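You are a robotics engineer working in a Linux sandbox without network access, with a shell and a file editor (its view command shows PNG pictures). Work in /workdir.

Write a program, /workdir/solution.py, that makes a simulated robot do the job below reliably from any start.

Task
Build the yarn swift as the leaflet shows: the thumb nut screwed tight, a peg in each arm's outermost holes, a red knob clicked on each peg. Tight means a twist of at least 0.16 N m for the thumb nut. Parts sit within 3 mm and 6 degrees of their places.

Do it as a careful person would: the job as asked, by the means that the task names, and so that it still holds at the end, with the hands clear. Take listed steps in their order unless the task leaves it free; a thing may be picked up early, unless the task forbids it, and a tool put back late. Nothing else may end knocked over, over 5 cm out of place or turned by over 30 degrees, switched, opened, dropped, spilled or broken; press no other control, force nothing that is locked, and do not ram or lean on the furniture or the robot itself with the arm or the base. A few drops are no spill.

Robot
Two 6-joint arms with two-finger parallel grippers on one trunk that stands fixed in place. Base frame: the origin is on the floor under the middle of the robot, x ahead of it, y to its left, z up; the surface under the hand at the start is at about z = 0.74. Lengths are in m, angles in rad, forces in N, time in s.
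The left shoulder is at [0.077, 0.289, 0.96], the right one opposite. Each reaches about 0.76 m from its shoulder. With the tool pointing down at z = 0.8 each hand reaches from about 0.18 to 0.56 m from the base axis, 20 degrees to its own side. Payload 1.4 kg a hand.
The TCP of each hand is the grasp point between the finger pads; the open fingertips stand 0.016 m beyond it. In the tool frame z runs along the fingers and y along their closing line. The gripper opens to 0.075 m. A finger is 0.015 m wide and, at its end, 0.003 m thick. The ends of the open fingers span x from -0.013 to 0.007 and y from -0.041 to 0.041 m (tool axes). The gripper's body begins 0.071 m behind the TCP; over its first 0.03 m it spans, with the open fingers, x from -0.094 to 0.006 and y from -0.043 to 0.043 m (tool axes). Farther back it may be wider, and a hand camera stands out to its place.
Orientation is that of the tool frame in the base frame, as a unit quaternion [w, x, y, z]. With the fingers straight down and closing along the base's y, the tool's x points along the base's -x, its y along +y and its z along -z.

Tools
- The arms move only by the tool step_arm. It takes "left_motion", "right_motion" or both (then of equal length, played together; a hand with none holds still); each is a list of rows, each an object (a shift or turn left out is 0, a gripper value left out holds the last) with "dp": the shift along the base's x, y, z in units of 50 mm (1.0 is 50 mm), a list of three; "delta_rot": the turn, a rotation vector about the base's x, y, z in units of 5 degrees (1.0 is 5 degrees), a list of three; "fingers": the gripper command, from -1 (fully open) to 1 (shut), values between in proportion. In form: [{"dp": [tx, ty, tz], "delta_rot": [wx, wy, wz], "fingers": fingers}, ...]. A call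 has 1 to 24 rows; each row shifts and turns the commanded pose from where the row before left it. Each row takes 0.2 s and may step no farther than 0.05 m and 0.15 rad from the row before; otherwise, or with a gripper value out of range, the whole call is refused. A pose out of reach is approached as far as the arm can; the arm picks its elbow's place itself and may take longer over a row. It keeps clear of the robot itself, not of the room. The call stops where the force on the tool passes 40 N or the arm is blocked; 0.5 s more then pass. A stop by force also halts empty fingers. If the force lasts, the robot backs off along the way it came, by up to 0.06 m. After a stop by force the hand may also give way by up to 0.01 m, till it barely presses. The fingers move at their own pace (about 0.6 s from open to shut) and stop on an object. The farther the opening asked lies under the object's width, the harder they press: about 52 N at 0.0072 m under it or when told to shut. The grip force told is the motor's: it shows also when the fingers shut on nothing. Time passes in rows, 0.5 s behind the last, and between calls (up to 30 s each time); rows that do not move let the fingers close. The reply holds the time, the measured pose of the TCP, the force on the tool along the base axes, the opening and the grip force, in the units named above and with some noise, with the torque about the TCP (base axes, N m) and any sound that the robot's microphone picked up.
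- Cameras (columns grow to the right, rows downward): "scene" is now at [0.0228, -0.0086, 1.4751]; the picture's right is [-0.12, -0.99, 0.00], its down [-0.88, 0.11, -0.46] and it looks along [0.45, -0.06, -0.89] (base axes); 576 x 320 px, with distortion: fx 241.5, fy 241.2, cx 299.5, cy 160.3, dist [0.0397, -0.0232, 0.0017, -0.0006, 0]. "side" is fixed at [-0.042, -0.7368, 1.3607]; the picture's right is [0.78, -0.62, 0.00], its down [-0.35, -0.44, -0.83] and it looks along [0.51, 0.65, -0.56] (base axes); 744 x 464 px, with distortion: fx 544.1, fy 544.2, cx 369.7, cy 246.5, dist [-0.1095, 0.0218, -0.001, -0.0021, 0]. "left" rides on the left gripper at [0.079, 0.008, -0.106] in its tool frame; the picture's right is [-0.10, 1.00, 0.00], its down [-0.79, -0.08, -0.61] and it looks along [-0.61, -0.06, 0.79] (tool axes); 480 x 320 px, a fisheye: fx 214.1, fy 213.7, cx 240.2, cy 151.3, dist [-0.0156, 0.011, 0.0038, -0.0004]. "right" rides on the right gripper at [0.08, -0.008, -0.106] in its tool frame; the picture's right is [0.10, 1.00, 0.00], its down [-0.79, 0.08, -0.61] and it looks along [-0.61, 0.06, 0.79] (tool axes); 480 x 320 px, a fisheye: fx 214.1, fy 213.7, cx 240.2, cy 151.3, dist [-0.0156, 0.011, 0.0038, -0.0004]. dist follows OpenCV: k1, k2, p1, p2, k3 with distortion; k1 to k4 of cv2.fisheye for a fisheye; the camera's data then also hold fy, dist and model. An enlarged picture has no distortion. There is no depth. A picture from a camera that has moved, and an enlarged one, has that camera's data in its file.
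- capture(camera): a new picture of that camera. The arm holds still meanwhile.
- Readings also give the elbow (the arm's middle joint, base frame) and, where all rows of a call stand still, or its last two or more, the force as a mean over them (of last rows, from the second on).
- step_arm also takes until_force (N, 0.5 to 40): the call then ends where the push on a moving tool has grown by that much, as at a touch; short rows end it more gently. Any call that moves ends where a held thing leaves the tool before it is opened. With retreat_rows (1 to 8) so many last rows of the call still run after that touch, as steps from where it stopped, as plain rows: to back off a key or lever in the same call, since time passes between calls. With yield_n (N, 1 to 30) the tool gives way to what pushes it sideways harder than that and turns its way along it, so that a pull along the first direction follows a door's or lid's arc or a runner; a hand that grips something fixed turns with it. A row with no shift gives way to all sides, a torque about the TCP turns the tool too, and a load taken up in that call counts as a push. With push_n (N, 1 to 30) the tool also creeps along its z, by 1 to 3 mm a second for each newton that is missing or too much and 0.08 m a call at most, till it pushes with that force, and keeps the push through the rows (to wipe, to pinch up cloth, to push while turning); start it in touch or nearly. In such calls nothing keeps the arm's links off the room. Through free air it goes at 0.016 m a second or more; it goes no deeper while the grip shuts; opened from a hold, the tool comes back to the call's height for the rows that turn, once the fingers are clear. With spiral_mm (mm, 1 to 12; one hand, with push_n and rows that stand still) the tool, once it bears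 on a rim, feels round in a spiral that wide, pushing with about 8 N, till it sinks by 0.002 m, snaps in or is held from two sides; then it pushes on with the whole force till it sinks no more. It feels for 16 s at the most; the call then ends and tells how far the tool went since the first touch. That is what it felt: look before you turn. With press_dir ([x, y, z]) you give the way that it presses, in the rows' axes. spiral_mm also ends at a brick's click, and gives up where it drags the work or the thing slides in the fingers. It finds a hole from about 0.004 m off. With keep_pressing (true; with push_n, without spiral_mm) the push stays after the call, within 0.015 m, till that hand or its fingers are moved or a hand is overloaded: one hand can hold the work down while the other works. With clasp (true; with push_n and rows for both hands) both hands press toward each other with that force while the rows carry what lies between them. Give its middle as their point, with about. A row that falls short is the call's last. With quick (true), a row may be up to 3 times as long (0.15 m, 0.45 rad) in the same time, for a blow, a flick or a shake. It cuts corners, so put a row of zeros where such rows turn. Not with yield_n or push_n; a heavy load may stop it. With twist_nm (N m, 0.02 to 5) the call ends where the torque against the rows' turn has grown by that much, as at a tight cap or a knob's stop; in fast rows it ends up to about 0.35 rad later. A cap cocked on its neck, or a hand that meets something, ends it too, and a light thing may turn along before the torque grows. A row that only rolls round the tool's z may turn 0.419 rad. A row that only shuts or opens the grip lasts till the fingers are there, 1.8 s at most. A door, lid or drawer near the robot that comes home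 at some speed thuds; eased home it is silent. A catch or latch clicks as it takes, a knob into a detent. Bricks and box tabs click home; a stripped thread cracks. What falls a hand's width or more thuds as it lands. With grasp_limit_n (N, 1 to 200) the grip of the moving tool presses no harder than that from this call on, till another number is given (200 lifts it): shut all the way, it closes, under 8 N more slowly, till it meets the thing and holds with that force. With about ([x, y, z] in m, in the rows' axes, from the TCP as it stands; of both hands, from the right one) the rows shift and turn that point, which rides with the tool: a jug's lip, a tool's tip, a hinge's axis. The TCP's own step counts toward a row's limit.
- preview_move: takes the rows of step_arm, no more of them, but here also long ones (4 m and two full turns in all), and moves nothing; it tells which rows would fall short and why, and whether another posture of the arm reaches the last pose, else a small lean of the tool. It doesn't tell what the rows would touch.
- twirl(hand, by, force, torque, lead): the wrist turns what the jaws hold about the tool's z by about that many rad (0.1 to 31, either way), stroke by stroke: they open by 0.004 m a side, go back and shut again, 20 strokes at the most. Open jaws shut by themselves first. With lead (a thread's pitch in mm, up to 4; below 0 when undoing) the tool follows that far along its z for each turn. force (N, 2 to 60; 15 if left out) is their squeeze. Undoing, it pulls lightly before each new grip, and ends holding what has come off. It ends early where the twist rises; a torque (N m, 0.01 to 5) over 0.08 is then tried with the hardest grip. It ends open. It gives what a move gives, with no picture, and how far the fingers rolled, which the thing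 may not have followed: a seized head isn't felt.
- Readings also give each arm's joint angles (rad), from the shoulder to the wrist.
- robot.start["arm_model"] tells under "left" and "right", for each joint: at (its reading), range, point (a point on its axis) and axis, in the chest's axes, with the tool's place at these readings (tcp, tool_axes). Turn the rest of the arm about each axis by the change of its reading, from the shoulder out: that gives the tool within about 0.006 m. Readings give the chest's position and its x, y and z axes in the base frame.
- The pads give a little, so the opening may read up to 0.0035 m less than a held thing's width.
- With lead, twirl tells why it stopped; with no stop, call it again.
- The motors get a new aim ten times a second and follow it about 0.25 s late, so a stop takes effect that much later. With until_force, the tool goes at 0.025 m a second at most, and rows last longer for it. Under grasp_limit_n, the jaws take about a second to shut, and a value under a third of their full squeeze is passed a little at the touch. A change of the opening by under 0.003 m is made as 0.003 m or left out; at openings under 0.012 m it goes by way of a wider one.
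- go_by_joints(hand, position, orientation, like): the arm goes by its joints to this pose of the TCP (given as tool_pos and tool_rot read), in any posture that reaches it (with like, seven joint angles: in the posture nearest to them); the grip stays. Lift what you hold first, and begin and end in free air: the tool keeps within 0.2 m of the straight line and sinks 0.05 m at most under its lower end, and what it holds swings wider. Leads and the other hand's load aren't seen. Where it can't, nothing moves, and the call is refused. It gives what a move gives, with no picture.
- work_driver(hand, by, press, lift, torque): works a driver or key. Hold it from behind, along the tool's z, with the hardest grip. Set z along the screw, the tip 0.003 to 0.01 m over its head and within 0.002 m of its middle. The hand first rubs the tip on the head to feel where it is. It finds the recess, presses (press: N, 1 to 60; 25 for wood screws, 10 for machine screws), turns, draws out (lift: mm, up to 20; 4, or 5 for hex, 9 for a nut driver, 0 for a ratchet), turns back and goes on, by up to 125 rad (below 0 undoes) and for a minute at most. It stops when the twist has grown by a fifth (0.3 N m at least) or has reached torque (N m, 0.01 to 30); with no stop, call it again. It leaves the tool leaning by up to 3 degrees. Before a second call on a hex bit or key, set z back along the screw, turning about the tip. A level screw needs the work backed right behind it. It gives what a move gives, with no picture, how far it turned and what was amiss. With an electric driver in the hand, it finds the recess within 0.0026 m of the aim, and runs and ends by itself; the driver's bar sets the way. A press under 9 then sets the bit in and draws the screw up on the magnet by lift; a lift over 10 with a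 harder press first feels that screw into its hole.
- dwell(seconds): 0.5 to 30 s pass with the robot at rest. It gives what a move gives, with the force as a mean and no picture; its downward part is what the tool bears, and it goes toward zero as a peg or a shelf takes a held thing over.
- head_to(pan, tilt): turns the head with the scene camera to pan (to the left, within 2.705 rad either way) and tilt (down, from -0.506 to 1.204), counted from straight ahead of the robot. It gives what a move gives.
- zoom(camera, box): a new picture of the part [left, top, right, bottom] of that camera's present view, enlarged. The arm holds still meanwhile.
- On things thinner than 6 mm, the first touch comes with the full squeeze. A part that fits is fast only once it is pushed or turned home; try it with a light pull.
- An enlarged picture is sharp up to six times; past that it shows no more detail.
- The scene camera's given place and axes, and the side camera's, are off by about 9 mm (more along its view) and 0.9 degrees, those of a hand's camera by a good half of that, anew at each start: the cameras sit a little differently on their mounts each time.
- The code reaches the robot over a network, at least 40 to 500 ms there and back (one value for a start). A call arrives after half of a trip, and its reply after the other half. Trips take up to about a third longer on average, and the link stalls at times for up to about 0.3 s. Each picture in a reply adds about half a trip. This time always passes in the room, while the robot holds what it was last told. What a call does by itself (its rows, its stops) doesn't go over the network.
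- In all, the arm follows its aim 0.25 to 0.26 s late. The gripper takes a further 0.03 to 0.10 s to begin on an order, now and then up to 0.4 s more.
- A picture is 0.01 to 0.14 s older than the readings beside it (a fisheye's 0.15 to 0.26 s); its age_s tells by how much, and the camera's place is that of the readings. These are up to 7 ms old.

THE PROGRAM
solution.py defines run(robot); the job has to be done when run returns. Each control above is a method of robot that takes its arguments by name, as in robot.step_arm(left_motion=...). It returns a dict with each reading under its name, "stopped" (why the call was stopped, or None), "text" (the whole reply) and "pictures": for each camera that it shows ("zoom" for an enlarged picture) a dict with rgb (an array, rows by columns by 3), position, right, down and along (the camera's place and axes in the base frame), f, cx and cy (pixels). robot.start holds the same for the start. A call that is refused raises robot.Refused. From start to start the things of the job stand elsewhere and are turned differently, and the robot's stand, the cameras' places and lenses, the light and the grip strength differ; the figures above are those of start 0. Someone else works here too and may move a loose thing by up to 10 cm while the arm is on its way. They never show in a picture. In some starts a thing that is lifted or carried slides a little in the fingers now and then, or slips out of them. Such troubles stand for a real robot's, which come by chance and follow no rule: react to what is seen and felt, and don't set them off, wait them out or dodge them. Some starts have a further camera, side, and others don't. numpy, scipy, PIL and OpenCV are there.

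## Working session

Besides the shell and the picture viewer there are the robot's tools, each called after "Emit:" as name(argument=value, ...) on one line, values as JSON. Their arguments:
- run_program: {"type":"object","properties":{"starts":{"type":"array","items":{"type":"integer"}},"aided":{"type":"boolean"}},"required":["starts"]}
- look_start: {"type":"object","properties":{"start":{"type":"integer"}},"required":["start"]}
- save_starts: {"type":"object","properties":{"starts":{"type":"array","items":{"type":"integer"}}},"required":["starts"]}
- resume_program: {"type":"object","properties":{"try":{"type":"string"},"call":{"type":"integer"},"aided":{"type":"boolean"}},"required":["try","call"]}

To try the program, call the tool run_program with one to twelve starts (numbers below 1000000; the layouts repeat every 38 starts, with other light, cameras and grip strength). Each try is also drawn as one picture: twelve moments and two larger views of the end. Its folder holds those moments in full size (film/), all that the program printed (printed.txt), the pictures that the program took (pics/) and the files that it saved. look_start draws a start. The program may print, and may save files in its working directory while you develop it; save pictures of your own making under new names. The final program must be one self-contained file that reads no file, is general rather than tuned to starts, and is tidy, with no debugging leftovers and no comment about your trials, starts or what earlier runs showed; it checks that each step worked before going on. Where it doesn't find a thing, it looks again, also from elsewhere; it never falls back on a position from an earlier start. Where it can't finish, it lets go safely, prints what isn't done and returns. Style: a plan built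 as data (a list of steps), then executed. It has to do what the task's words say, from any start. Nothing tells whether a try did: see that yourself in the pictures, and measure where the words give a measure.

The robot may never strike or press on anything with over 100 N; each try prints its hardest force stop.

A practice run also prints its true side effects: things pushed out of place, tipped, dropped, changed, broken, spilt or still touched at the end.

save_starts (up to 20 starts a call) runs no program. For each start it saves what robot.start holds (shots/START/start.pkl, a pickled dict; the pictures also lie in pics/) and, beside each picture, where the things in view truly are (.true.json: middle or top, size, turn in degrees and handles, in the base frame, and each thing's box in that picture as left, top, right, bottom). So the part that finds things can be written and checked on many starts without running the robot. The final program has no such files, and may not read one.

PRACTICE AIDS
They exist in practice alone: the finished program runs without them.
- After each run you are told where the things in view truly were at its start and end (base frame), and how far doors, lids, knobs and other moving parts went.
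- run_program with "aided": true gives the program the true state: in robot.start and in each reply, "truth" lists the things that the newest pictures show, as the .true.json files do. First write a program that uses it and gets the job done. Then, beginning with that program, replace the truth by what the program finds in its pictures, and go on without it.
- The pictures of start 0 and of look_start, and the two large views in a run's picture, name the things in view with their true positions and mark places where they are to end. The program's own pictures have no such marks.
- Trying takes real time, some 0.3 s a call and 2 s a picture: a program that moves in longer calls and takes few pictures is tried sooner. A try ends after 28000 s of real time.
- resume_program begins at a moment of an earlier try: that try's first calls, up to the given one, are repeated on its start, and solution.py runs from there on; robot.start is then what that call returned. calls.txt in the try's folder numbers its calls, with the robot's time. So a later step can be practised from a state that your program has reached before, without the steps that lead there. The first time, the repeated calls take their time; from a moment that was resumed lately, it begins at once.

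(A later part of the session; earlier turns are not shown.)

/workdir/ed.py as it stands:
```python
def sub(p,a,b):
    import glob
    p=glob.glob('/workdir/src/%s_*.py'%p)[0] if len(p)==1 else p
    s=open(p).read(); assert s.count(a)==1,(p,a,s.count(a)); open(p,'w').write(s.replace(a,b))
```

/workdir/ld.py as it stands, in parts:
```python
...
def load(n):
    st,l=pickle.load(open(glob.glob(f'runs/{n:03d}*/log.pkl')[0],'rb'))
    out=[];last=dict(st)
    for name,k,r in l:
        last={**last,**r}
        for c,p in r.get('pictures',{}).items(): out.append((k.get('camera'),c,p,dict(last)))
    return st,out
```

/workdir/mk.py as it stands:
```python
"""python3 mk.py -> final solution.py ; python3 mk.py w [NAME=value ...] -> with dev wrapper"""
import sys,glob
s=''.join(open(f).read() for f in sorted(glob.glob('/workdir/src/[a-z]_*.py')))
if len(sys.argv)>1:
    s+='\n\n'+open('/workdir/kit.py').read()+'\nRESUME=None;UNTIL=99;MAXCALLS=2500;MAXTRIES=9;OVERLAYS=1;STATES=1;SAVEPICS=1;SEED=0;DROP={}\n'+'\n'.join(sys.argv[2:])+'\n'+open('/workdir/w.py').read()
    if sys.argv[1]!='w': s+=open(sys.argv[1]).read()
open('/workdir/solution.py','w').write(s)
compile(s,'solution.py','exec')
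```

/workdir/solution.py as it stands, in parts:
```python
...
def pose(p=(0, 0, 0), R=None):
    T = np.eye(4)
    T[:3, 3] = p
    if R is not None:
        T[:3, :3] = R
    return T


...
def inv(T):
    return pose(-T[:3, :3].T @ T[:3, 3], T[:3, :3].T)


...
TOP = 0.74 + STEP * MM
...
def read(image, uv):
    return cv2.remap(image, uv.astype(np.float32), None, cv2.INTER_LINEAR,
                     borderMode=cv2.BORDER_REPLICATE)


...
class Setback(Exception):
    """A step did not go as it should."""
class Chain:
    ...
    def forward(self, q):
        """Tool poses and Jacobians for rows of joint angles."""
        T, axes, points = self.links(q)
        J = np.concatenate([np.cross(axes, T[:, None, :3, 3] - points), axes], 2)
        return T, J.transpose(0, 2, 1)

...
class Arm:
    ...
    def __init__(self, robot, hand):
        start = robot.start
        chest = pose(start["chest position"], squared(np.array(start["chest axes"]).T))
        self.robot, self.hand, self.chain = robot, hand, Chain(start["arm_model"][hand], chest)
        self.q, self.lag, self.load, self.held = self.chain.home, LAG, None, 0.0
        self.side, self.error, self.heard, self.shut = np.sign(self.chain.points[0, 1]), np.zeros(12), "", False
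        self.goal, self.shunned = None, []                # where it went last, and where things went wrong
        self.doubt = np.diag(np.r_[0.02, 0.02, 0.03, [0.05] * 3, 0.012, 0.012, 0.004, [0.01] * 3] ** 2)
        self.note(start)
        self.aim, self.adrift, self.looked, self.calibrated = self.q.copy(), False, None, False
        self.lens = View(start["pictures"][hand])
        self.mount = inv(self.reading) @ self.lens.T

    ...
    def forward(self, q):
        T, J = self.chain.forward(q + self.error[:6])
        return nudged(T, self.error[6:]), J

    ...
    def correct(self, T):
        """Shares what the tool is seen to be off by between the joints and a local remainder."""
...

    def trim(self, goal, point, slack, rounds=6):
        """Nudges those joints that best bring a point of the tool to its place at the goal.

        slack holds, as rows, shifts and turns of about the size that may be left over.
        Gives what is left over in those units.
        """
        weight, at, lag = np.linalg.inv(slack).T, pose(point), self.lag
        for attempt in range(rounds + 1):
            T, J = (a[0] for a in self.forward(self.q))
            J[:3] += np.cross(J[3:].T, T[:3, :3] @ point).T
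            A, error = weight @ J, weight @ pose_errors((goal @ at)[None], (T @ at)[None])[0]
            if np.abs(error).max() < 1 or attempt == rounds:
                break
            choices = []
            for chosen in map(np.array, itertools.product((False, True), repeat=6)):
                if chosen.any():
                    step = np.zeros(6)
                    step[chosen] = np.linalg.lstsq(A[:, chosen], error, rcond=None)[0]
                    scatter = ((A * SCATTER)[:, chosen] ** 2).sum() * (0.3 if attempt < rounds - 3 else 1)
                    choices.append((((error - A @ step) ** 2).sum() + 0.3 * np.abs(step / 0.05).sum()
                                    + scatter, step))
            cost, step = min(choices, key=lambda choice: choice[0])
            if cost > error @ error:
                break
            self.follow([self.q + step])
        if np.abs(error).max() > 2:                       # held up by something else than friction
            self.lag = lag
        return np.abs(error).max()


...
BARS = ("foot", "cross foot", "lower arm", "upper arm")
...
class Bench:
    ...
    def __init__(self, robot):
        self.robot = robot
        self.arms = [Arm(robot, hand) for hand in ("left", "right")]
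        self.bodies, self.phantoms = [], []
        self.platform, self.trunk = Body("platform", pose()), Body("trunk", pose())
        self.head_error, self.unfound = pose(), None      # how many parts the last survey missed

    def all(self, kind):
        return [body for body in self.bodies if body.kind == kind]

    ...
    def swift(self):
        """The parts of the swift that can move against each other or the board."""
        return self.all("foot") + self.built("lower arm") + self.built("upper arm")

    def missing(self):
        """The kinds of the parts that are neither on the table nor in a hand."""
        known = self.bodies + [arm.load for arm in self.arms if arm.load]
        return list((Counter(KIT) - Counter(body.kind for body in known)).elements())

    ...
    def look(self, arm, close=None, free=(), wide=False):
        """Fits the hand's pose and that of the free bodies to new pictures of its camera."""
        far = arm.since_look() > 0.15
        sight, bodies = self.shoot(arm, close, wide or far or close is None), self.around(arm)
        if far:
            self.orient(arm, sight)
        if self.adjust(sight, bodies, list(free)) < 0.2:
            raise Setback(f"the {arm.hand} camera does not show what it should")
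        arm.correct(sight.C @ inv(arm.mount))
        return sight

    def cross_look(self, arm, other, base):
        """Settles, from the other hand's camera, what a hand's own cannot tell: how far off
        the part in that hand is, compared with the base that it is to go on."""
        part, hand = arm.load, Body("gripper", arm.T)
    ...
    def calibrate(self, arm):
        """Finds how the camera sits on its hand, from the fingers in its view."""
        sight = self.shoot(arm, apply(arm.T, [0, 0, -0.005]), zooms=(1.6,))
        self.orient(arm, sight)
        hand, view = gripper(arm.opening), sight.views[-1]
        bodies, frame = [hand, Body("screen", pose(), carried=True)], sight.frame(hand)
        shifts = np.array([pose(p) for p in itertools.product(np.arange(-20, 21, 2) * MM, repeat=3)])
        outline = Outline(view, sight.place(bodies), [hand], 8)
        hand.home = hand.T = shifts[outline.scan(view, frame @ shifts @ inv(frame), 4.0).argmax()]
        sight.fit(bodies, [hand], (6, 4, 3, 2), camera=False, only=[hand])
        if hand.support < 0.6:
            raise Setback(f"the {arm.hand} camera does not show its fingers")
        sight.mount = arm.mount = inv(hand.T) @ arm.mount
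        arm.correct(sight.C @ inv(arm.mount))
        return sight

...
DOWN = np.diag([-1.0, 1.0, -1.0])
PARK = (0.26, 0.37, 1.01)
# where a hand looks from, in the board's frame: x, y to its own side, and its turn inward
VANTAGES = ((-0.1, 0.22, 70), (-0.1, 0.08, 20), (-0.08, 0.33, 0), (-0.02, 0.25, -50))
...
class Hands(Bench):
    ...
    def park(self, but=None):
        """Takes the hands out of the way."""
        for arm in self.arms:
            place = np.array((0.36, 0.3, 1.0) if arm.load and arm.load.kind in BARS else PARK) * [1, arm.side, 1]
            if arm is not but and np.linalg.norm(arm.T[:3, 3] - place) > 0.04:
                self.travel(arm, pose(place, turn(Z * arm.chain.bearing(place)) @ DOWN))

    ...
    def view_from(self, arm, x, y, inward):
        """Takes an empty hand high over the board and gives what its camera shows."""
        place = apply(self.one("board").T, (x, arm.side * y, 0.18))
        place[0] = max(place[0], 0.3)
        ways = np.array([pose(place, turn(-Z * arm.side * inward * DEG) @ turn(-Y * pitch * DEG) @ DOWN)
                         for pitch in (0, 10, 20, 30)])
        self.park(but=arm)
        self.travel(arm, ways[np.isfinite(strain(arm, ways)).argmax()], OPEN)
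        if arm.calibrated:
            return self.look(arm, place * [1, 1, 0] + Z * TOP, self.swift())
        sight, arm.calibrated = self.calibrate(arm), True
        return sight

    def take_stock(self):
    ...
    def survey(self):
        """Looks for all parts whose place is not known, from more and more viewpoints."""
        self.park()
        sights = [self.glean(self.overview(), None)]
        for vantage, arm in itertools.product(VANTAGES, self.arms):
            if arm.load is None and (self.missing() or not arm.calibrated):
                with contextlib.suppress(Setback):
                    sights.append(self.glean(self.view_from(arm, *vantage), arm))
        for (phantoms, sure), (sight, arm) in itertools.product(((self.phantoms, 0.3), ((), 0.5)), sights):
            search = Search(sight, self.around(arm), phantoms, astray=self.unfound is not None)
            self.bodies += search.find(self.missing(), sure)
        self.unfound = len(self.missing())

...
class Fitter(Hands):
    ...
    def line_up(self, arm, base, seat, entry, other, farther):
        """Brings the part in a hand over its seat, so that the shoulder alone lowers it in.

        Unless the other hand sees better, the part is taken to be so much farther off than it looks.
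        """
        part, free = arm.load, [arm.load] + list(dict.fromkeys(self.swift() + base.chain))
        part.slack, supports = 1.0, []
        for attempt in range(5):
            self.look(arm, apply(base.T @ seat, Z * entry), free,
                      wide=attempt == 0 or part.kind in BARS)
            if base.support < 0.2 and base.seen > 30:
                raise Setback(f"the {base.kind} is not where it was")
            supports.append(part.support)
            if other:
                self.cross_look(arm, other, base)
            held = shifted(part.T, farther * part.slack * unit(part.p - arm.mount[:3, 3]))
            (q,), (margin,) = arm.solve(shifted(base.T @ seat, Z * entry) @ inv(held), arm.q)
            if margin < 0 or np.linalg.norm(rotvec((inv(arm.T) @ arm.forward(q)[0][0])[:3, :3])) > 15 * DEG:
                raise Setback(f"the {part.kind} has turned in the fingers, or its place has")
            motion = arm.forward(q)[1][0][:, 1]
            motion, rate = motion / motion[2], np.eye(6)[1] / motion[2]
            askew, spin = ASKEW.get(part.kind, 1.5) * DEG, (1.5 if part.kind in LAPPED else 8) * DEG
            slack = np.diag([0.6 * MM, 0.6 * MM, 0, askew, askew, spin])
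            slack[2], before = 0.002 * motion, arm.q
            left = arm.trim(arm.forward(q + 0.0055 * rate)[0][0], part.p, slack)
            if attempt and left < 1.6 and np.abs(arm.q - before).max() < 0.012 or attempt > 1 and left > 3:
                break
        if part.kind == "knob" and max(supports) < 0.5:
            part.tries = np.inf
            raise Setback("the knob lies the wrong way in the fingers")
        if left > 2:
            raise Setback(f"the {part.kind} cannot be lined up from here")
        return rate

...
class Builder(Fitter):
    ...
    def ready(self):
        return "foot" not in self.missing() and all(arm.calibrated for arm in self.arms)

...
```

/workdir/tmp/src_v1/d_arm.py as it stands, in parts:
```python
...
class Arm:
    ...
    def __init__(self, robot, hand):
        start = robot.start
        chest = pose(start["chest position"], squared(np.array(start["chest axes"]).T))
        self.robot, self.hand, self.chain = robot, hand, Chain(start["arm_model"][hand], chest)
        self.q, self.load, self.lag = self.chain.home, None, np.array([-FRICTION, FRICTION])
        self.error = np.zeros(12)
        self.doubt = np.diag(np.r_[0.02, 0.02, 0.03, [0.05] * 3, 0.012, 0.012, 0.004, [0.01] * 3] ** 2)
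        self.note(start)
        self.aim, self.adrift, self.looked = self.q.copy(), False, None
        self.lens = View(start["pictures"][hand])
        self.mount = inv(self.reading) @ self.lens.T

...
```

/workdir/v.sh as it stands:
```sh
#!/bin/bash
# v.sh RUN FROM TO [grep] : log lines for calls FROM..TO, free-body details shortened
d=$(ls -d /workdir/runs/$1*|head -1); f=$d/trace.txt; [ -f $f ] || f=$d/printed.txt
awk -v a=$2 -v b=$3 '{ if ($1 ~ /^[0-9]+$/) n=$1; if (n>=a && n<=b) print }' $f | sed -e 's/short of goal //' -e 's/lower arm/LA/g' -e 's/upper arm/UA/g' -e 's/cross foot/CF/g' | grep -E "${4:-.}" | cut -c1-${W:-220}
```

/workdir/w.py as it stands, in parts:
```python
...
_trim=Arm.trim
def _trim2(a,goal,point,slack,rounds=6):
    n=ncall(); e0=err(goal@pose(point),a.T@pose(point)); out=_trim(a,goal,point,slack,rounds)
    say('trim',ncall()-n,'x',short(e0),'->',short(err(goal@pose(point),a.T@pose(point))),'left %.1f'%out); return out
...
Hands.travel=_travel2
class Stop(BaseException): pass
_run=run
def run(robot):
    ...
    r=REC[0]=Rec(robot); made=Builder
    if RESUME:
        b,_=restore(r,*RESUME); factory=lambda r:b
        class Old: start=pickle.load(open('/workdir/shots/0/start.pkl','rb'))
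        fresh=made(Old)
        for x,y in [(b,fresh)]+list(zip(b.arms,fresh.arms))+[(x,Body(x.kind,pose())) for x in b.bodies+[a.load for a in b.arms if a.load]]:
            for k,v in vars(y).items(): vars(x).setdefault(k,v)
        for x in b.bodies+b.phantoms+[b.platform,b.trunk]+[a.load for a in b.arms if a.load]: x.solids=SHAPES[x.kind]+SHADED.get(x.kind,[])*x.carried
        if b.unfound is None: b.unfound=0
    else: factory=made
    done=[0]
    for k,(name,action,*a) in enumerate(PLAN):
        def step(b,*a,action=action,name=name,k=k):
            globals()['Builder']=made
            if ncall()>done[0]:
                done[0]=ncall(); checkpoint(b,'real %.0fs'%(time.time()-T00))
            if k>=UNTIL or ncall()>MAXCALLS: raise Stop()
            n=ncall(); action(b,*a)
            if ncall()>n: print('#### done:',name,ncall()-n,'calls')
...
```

```bash
cd /workdir && python3 - <<'E'
from ed import sub
sub('d','def trim(self, goal, point, slack, rounds=6):','def trim(self, goal, point, slack, rounds=6, enough=1.0):')
sub('d','if np.abs(error).max() < 1 or attempt == rounds:','if np.abs(error).max() < enough + 0.06 * attempt or attempt == rounds:')
sub('h','''        part.slack, supports = 1.0, []
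        for attempt in range(5):''','''        part.slack, supports, lefts = 1.0, [], []
        for attempt in range(6):''')
sub('h','''            left = arm.trim(arm.forward(q + 0.0055 * rate)[0][0], part.p, slack)
            if attempt and left < 1.6 and np.abs(arm.q - before).max() < 0.012 or attempt > 1 and left > 3:
                break
''','''            lefts.append(arm.trim(arm.forward(q + 0.0055 * rate)[0][0], part.p, slack,
                                  enough=1 + 0.12 * attempt))
            settled = attempt and lefts[-1] < 1.6 and np.abs(arm.q - before).max() < 0.012
            if settled or attempt > 1 and min(lefts) > 3:
                break
''')
sub('h','''        if left > 2:
            raise Setback(f"the {part.kind} cannot be lined''','''        if lefts[-1] > 2.5:
            raise Setback(f"the {part.kind} cannot be lined''')
sub('g','np.array((0.36, 0.3, 1.0) if arm.load and arm.load.kind in BARS else PARK) * [1, arm.side, 1]','np.array(HOLD if arm.load else PARK) * [1, arm.side, 1]')
sub('g','PARK = (0.26, 0.37, 1.01)\n','PARK, HOLD = (0.26, 0.37, 1.01), (0.36, 0.3, 1.0)         # where an empty hand waits, and a full one\n')
sub('f','''        arm.correct(sight.C @ inv(arm.mount))
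        return sight

    def inspect''','''        arm.correct(sight.C @ inv(arm.mount))
        self.offsets[arm.hand] = (arm.T - arm.reading)[:3, 3] * [1, 1, 0]
        self.platform.T = self.trunk.T = pose(np.mean(list(self.offsets.values()), 0))
        return sight

    def inspect''')
sub('f','''        """Finds how the camera sits on its hand, from the fingers in its view."""''','''        """Finds how the camera sits on its hand, from the fingers in its view, and where the
        robot stands among the things that it has seen."""''')
sub('f','''        self.head_error, self.unfound = pose(), None      # how many parts the last survey missed
''','''        self.head_error, self.offsets = pose(), {}        # by hand: seen less read, at its calibration
        self.unfound = None                               # how many parts the last survey missed
''')
sub('g','''        if arm.calibrated:
            return self.look(arm, place * [1, 1, 0] + Z * TOP, self.swift())
        sight, arm.calibrated = self.calibrate(arm), True
        return sight
''','''        if arm.hand not in self.offsets:
            return self.calibrate(arm)
        return self.look(arm, place * [1, 1, 0] + Z * TOP, self.swift())
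''')
sub('g','(self.missing() or not arm.calibrated)','(self.missing() or arm.hand not in self.offsets)')
sub('i','all(arm.calibrated for arm in self.arms)','len(self.offsets) == len(self.arms)')
sub('d','self.aim, self.adrift, self.looked, self.calibrated = self.q.copy(), False, None, False','self.aim, self.adrift, self.looked = self.q.copy(), False, None')
s=open('w.py').read()
s=s.replace("def _trim2(a,goal,point,slack,rounds=6):","def _trim2(a,goal,point,slack,rounds=6,**k):").replace("out=_trim(a,goal,point,slack,rounds)","out=_trim(a,goal,point,slack,rounds,**k)")
s=s.replace("        if b.unfound is None: b.unfound=0\n","        if b.unfound is None: b.unfound=0\n        if not b.offsets: b.offsets={'left':np.zeros(3),'right':np.zeros(3)}\n")
open('w.py','w').write(s)
E
grep -n calibrated src/*.py; python3 mk.py w MAXTRIES=5 UNTIL=8 "RESUME=('046_start44',225)" && python3 -c "import ast;ast.parse(open('solution.py').read())" && echo built; W=170 ./v.sh 046_start44 213 226 | grep -E "find|survey|relocate" | cut -c1-200
```

```text
built
 222 survey
 225  find 0.55 | UA@[405, 36, 831] t90 0.96 E[7,-9,0]y-0t90/90 
#### done: find the parts 7 calls
 225 relocate UA@[405, 36, 831]
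```

Emit:
resume_program(try="046_start44", call=225, aided=true)

```text
start 44: the program ran to its end; ended at 467 s after 54 calls; force stops 0; side effects: none; picture: runs/047_start44/film.png
truly, at the start (base frame, m): cross foot middle [0.505, 0.295, 0.758], turned -88.0 degrees; swift spacer middle [0.273, 0.149, 0.763], turned -121.0 degrees; thrust washer middle [0.425, 0.21, 0.76], turned -90.0 degrees; swift arm middle [0.575, 0.235, 0.758], turned -90.0 degrees; swift arm middle [0.575, -0.195, 0.758], turned -90.0 degrees; swift peg middle [0.49, -0.213, 0.796], turned -90.0 degrees; swift peg middle [0.49, -0.258, 0.796], turned -90.0 degrees; swift peg middle [0.49, -0.303, 0.796], turned -90.0 degrees; swift peg middle [0.49, -0.348, 0.796], turned -90.0 degrees; thumb nut middle [0.263, 0.308, 0.754], turned 91.0 degrees; peg knob middle [0.288, -0.37, 0.759], turned 97.0 degrees; peg knob middle [0.428, -0.203, 0.759], turned -29.0 degrees; peg knob middle [0.358, -0.345, 0.759], turned 177.0 degrees; peg knob middle [0.296, -0.031, 0.759], turned -19.0 degrees; swift foot middle [0.435, 0.02, 0.794], turned -45.0 degrees; swift project board middle [0.445, 0.02, 0.753], turned -90.0 degrees
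truly, at the end (base frame, m): cross foot middle [0.401, 0.052, 0.758], turned 16.0 degrees; swift spacer middle [0.401, 0.052, 0.784], turned -122.0 degrees; thrust washer middle [0.401, 0.052, 0.804], turned -150.0 degrees; swift arm middle [0.401, 0.052, 0.816], turned 135.0 degrees; swift arm middle [0.4, 0.052, 0.816], turned -135.0 degrees; swift peg middle [0.49, -0.212, 0.796], turned -90.0 degrees; swift peg middle [0.49, -0.258, 0.796], turned -90.0 degrees; swift peg middle [0.49, -0.303, 0.796], turned -90.0 degrees; swift peg middle [0.49, -0.348, 0.796], turned -90.0 degrees; thumb nut middle [0.263, 0.308, 0.754], turned 91.0 degrees; peg knob middle [0.288, -0.37, 0.759], turned 97.0 degrees; peg knob middle [0.428, -0.203, 0.759], turned -29.0 degrees; peg knob middle [0.358, -0.345, 0.759], turned 177.0 degrees; peg knob middle [0.296, -0.031, 0.759], turned -19.0 degrees; swift foot middle [0.401, 0.052, 0.794], turned -75.0 degrees; swift project board middle [0.445, 0.02, 0.753], turned -90.0 degrees
 279 stopped
 279 total calls 279 real 560s cpu 9 {'capture': 9, 'zoom': 15, 'step_arm': 92}
```

```bash
cd /workdir && df -h . | tail -1; du -sh runs; python3 mk.py w MAXTRIES=6 MAXCALLS=1500 && python3 -c "import ast;ast.parse(open('solution.py').read())" && echo built; cp -r src src_048
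```

```text
/dev/vda        252G   40G   42G  50% /
39G	runs
built
```

```bash
cd /workdir && du -sh runs/046_start53/* | sort -h | tail -4; du -sh runs/046_start53; for d in runs/0[0-3]* runs/04[0-3]*; do rm -rf $d/pics $d/film $d/p0*.png $d/look*.pkl $d/cross*.pkl $d/log.pkl; done; rm -rf runs/04[4-7]*/pics; du -sh runs; df -h . | tail -1
```

```text
17M	runs/046_start53/travel0061.pkl
17M	runs/046_start53/travel0122.pkl
17M	runs/046_start53/travel0696.pkl
73M	runs/046_start53/pics
3.4G	runs/046_start53
33G	runs
/dev/vda        252G   34G   48G  42% /
```

```bash
cd /workdir && sed -n 1,75p src/c_vision.py; rm -rf runs/044*/cross*.pkl runs/045*/cross*.pkl runs/04[456]*/travel*.pkl; du -sh runs
```

```text
# --------------------------------------------------------------------------- fitting pictures

def features(rgb):
    """Two hues and a lightness, all such that a colour cast cancels in a difference."""
    r, g, b = np.moveaxis(np.log(np.asarray(rgb, np.float32) + 12), -1, 0)
    return np.stack([r - g, 0.7 * (b - g), 0.15 * (r + g + b)], -1)


MAT_LOOK = np.float32([-0.18, -0.1, 2.3])
SWELL = 0.25 * MM                                         # how much an outline may be off its model all round


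class View:
    """One picture with its lens."""

    def __init__(self, picture):
        self.rgb = np.asarray(picture["rgb"], np.float32)
        self.smooth = cv2.GaussianBlur(self.rgb, (0, 0), 0.7)
        self.features = features(self.smooth)
        self.green = np.float32((self.features[..., :2] < (-0.05, -0.02)).all(-1))
        greens = self.features[self.green > 0]
        self.tones = self.features - (np.median(greens, 0) if len(greens) > 500 else MAT_LOOK)
        self.f = np.array([picture["f"], picture.get("fy", picture["f"])])
        self.centre = np.array([picture["cx"], picture["cy"]])
        self.size = np.array(self.rgb.shape[1::-1])
        self.dist, self.fisheye = picture.get("dist"), picture.get("model") == "fisheye"
        axes = np.column_stack([picture["right"], picture["down"], picture["along"]])
        self.T = pose(picture["position"], Rotation.from_matrix(axes).as_matrix())

    def project(self, P):
        """Pixels of points given in the camera's axes."""
        xy, z, k = P[..., :2], P[..., 2:], self.dist
        if self.fisheye:
            r = np.linalg.norm(xy, axis=-1, keepdims=True) + 1e-12
            t = np.arctan2(r, z)
            xy = xy / r * t * np.polyval([k[3], k[2], k[1], k[0], 1], t * t)
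        else:
            xy = xy / np.maximum(z, 1e-4)
            if k is not None:
                r = np.minimum((xy ** 2).sum(-1, keepdims=True), 2.5)
                x, y = xy[..., :1], xy[..., 1:]
                xy = xy * np.polyval([k[4], k[1], k[0], 1], r) + np.concatenate(
                    [2 * k[2] * x * y + k[3] * (r + 2 * x * x),
                     k[2] * (r + 2 * y * y) + 2 * k[3] * x * y], -1)
        return xy * self.f + self.centre

    def rays(self, uv):
        """Directions, in the camera's axes, that pixels look along."""
        xy = ((np.asarray(uv, float) - self.centre) / self.f).reshape(-1, 1, 2)
        if self.dist is not None:
            lens = cv2.fisheye if self.fisheye else cv2
            xy = lens.undistortPoints(xy, np.eye(3), np.array(self.dist, float))
        return unit(np.c_[xy.reshape(-1, 2), np.ones(len(xy))])

    def shows(self, uv, margin=3):
        inside = ((uv > margin) & (uv < self.size - 1 - margin)).all(-1)
        if self.fisheye:
            inside &= np.linalg.norm(uv - self.centre, axis=-1) < 0.48 * self.size[0] - margin
        return inside


def read(image, uv):
    return cv2.remap(image, uv.astype(np.float32), None, cv2.INTER_LINEAR,
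                     borderMode=cv2.BORDER_REPLICATE)


def cast(placed, rays):
    """Depth, stuff and body of the first solid on each ray from the camera."""
    depth = np.full(len(rays), np.inf)
    stuff, owner = np.full(len(rays), STUFF.index("unknown")), np.full(len(rays), -1)
    for index, (body, M) in enumerate(placed):
        origin, local = inv(M)[:3, 3], rays @ M[:3, :3]
        for solid in body.solids:
28G	runs
```

```bash
cd /workdir && python3 - <<'E'
s=open('w.py').read()
s=s.replace("class Stop(BaseException): pass","""View.__getstate__=lambda v:{k:x for k,x in vars(v).items() if k not in('rgb','smooth','features','green','tones')}
class Stop(BaseException): pass""")
open('w.py','w').write(s)
E
rm -rf runs/0[0-3]*/state*.pkl runs/04[0-3]*/*.pkl; du -sh runs; python3 mk.py w MAXTRIES=6 MAXCALLS=1500 && python3 -c "import ast;ast.parse(open('solution.py').read())" && echo built
```

```text
27G	runs
built
```

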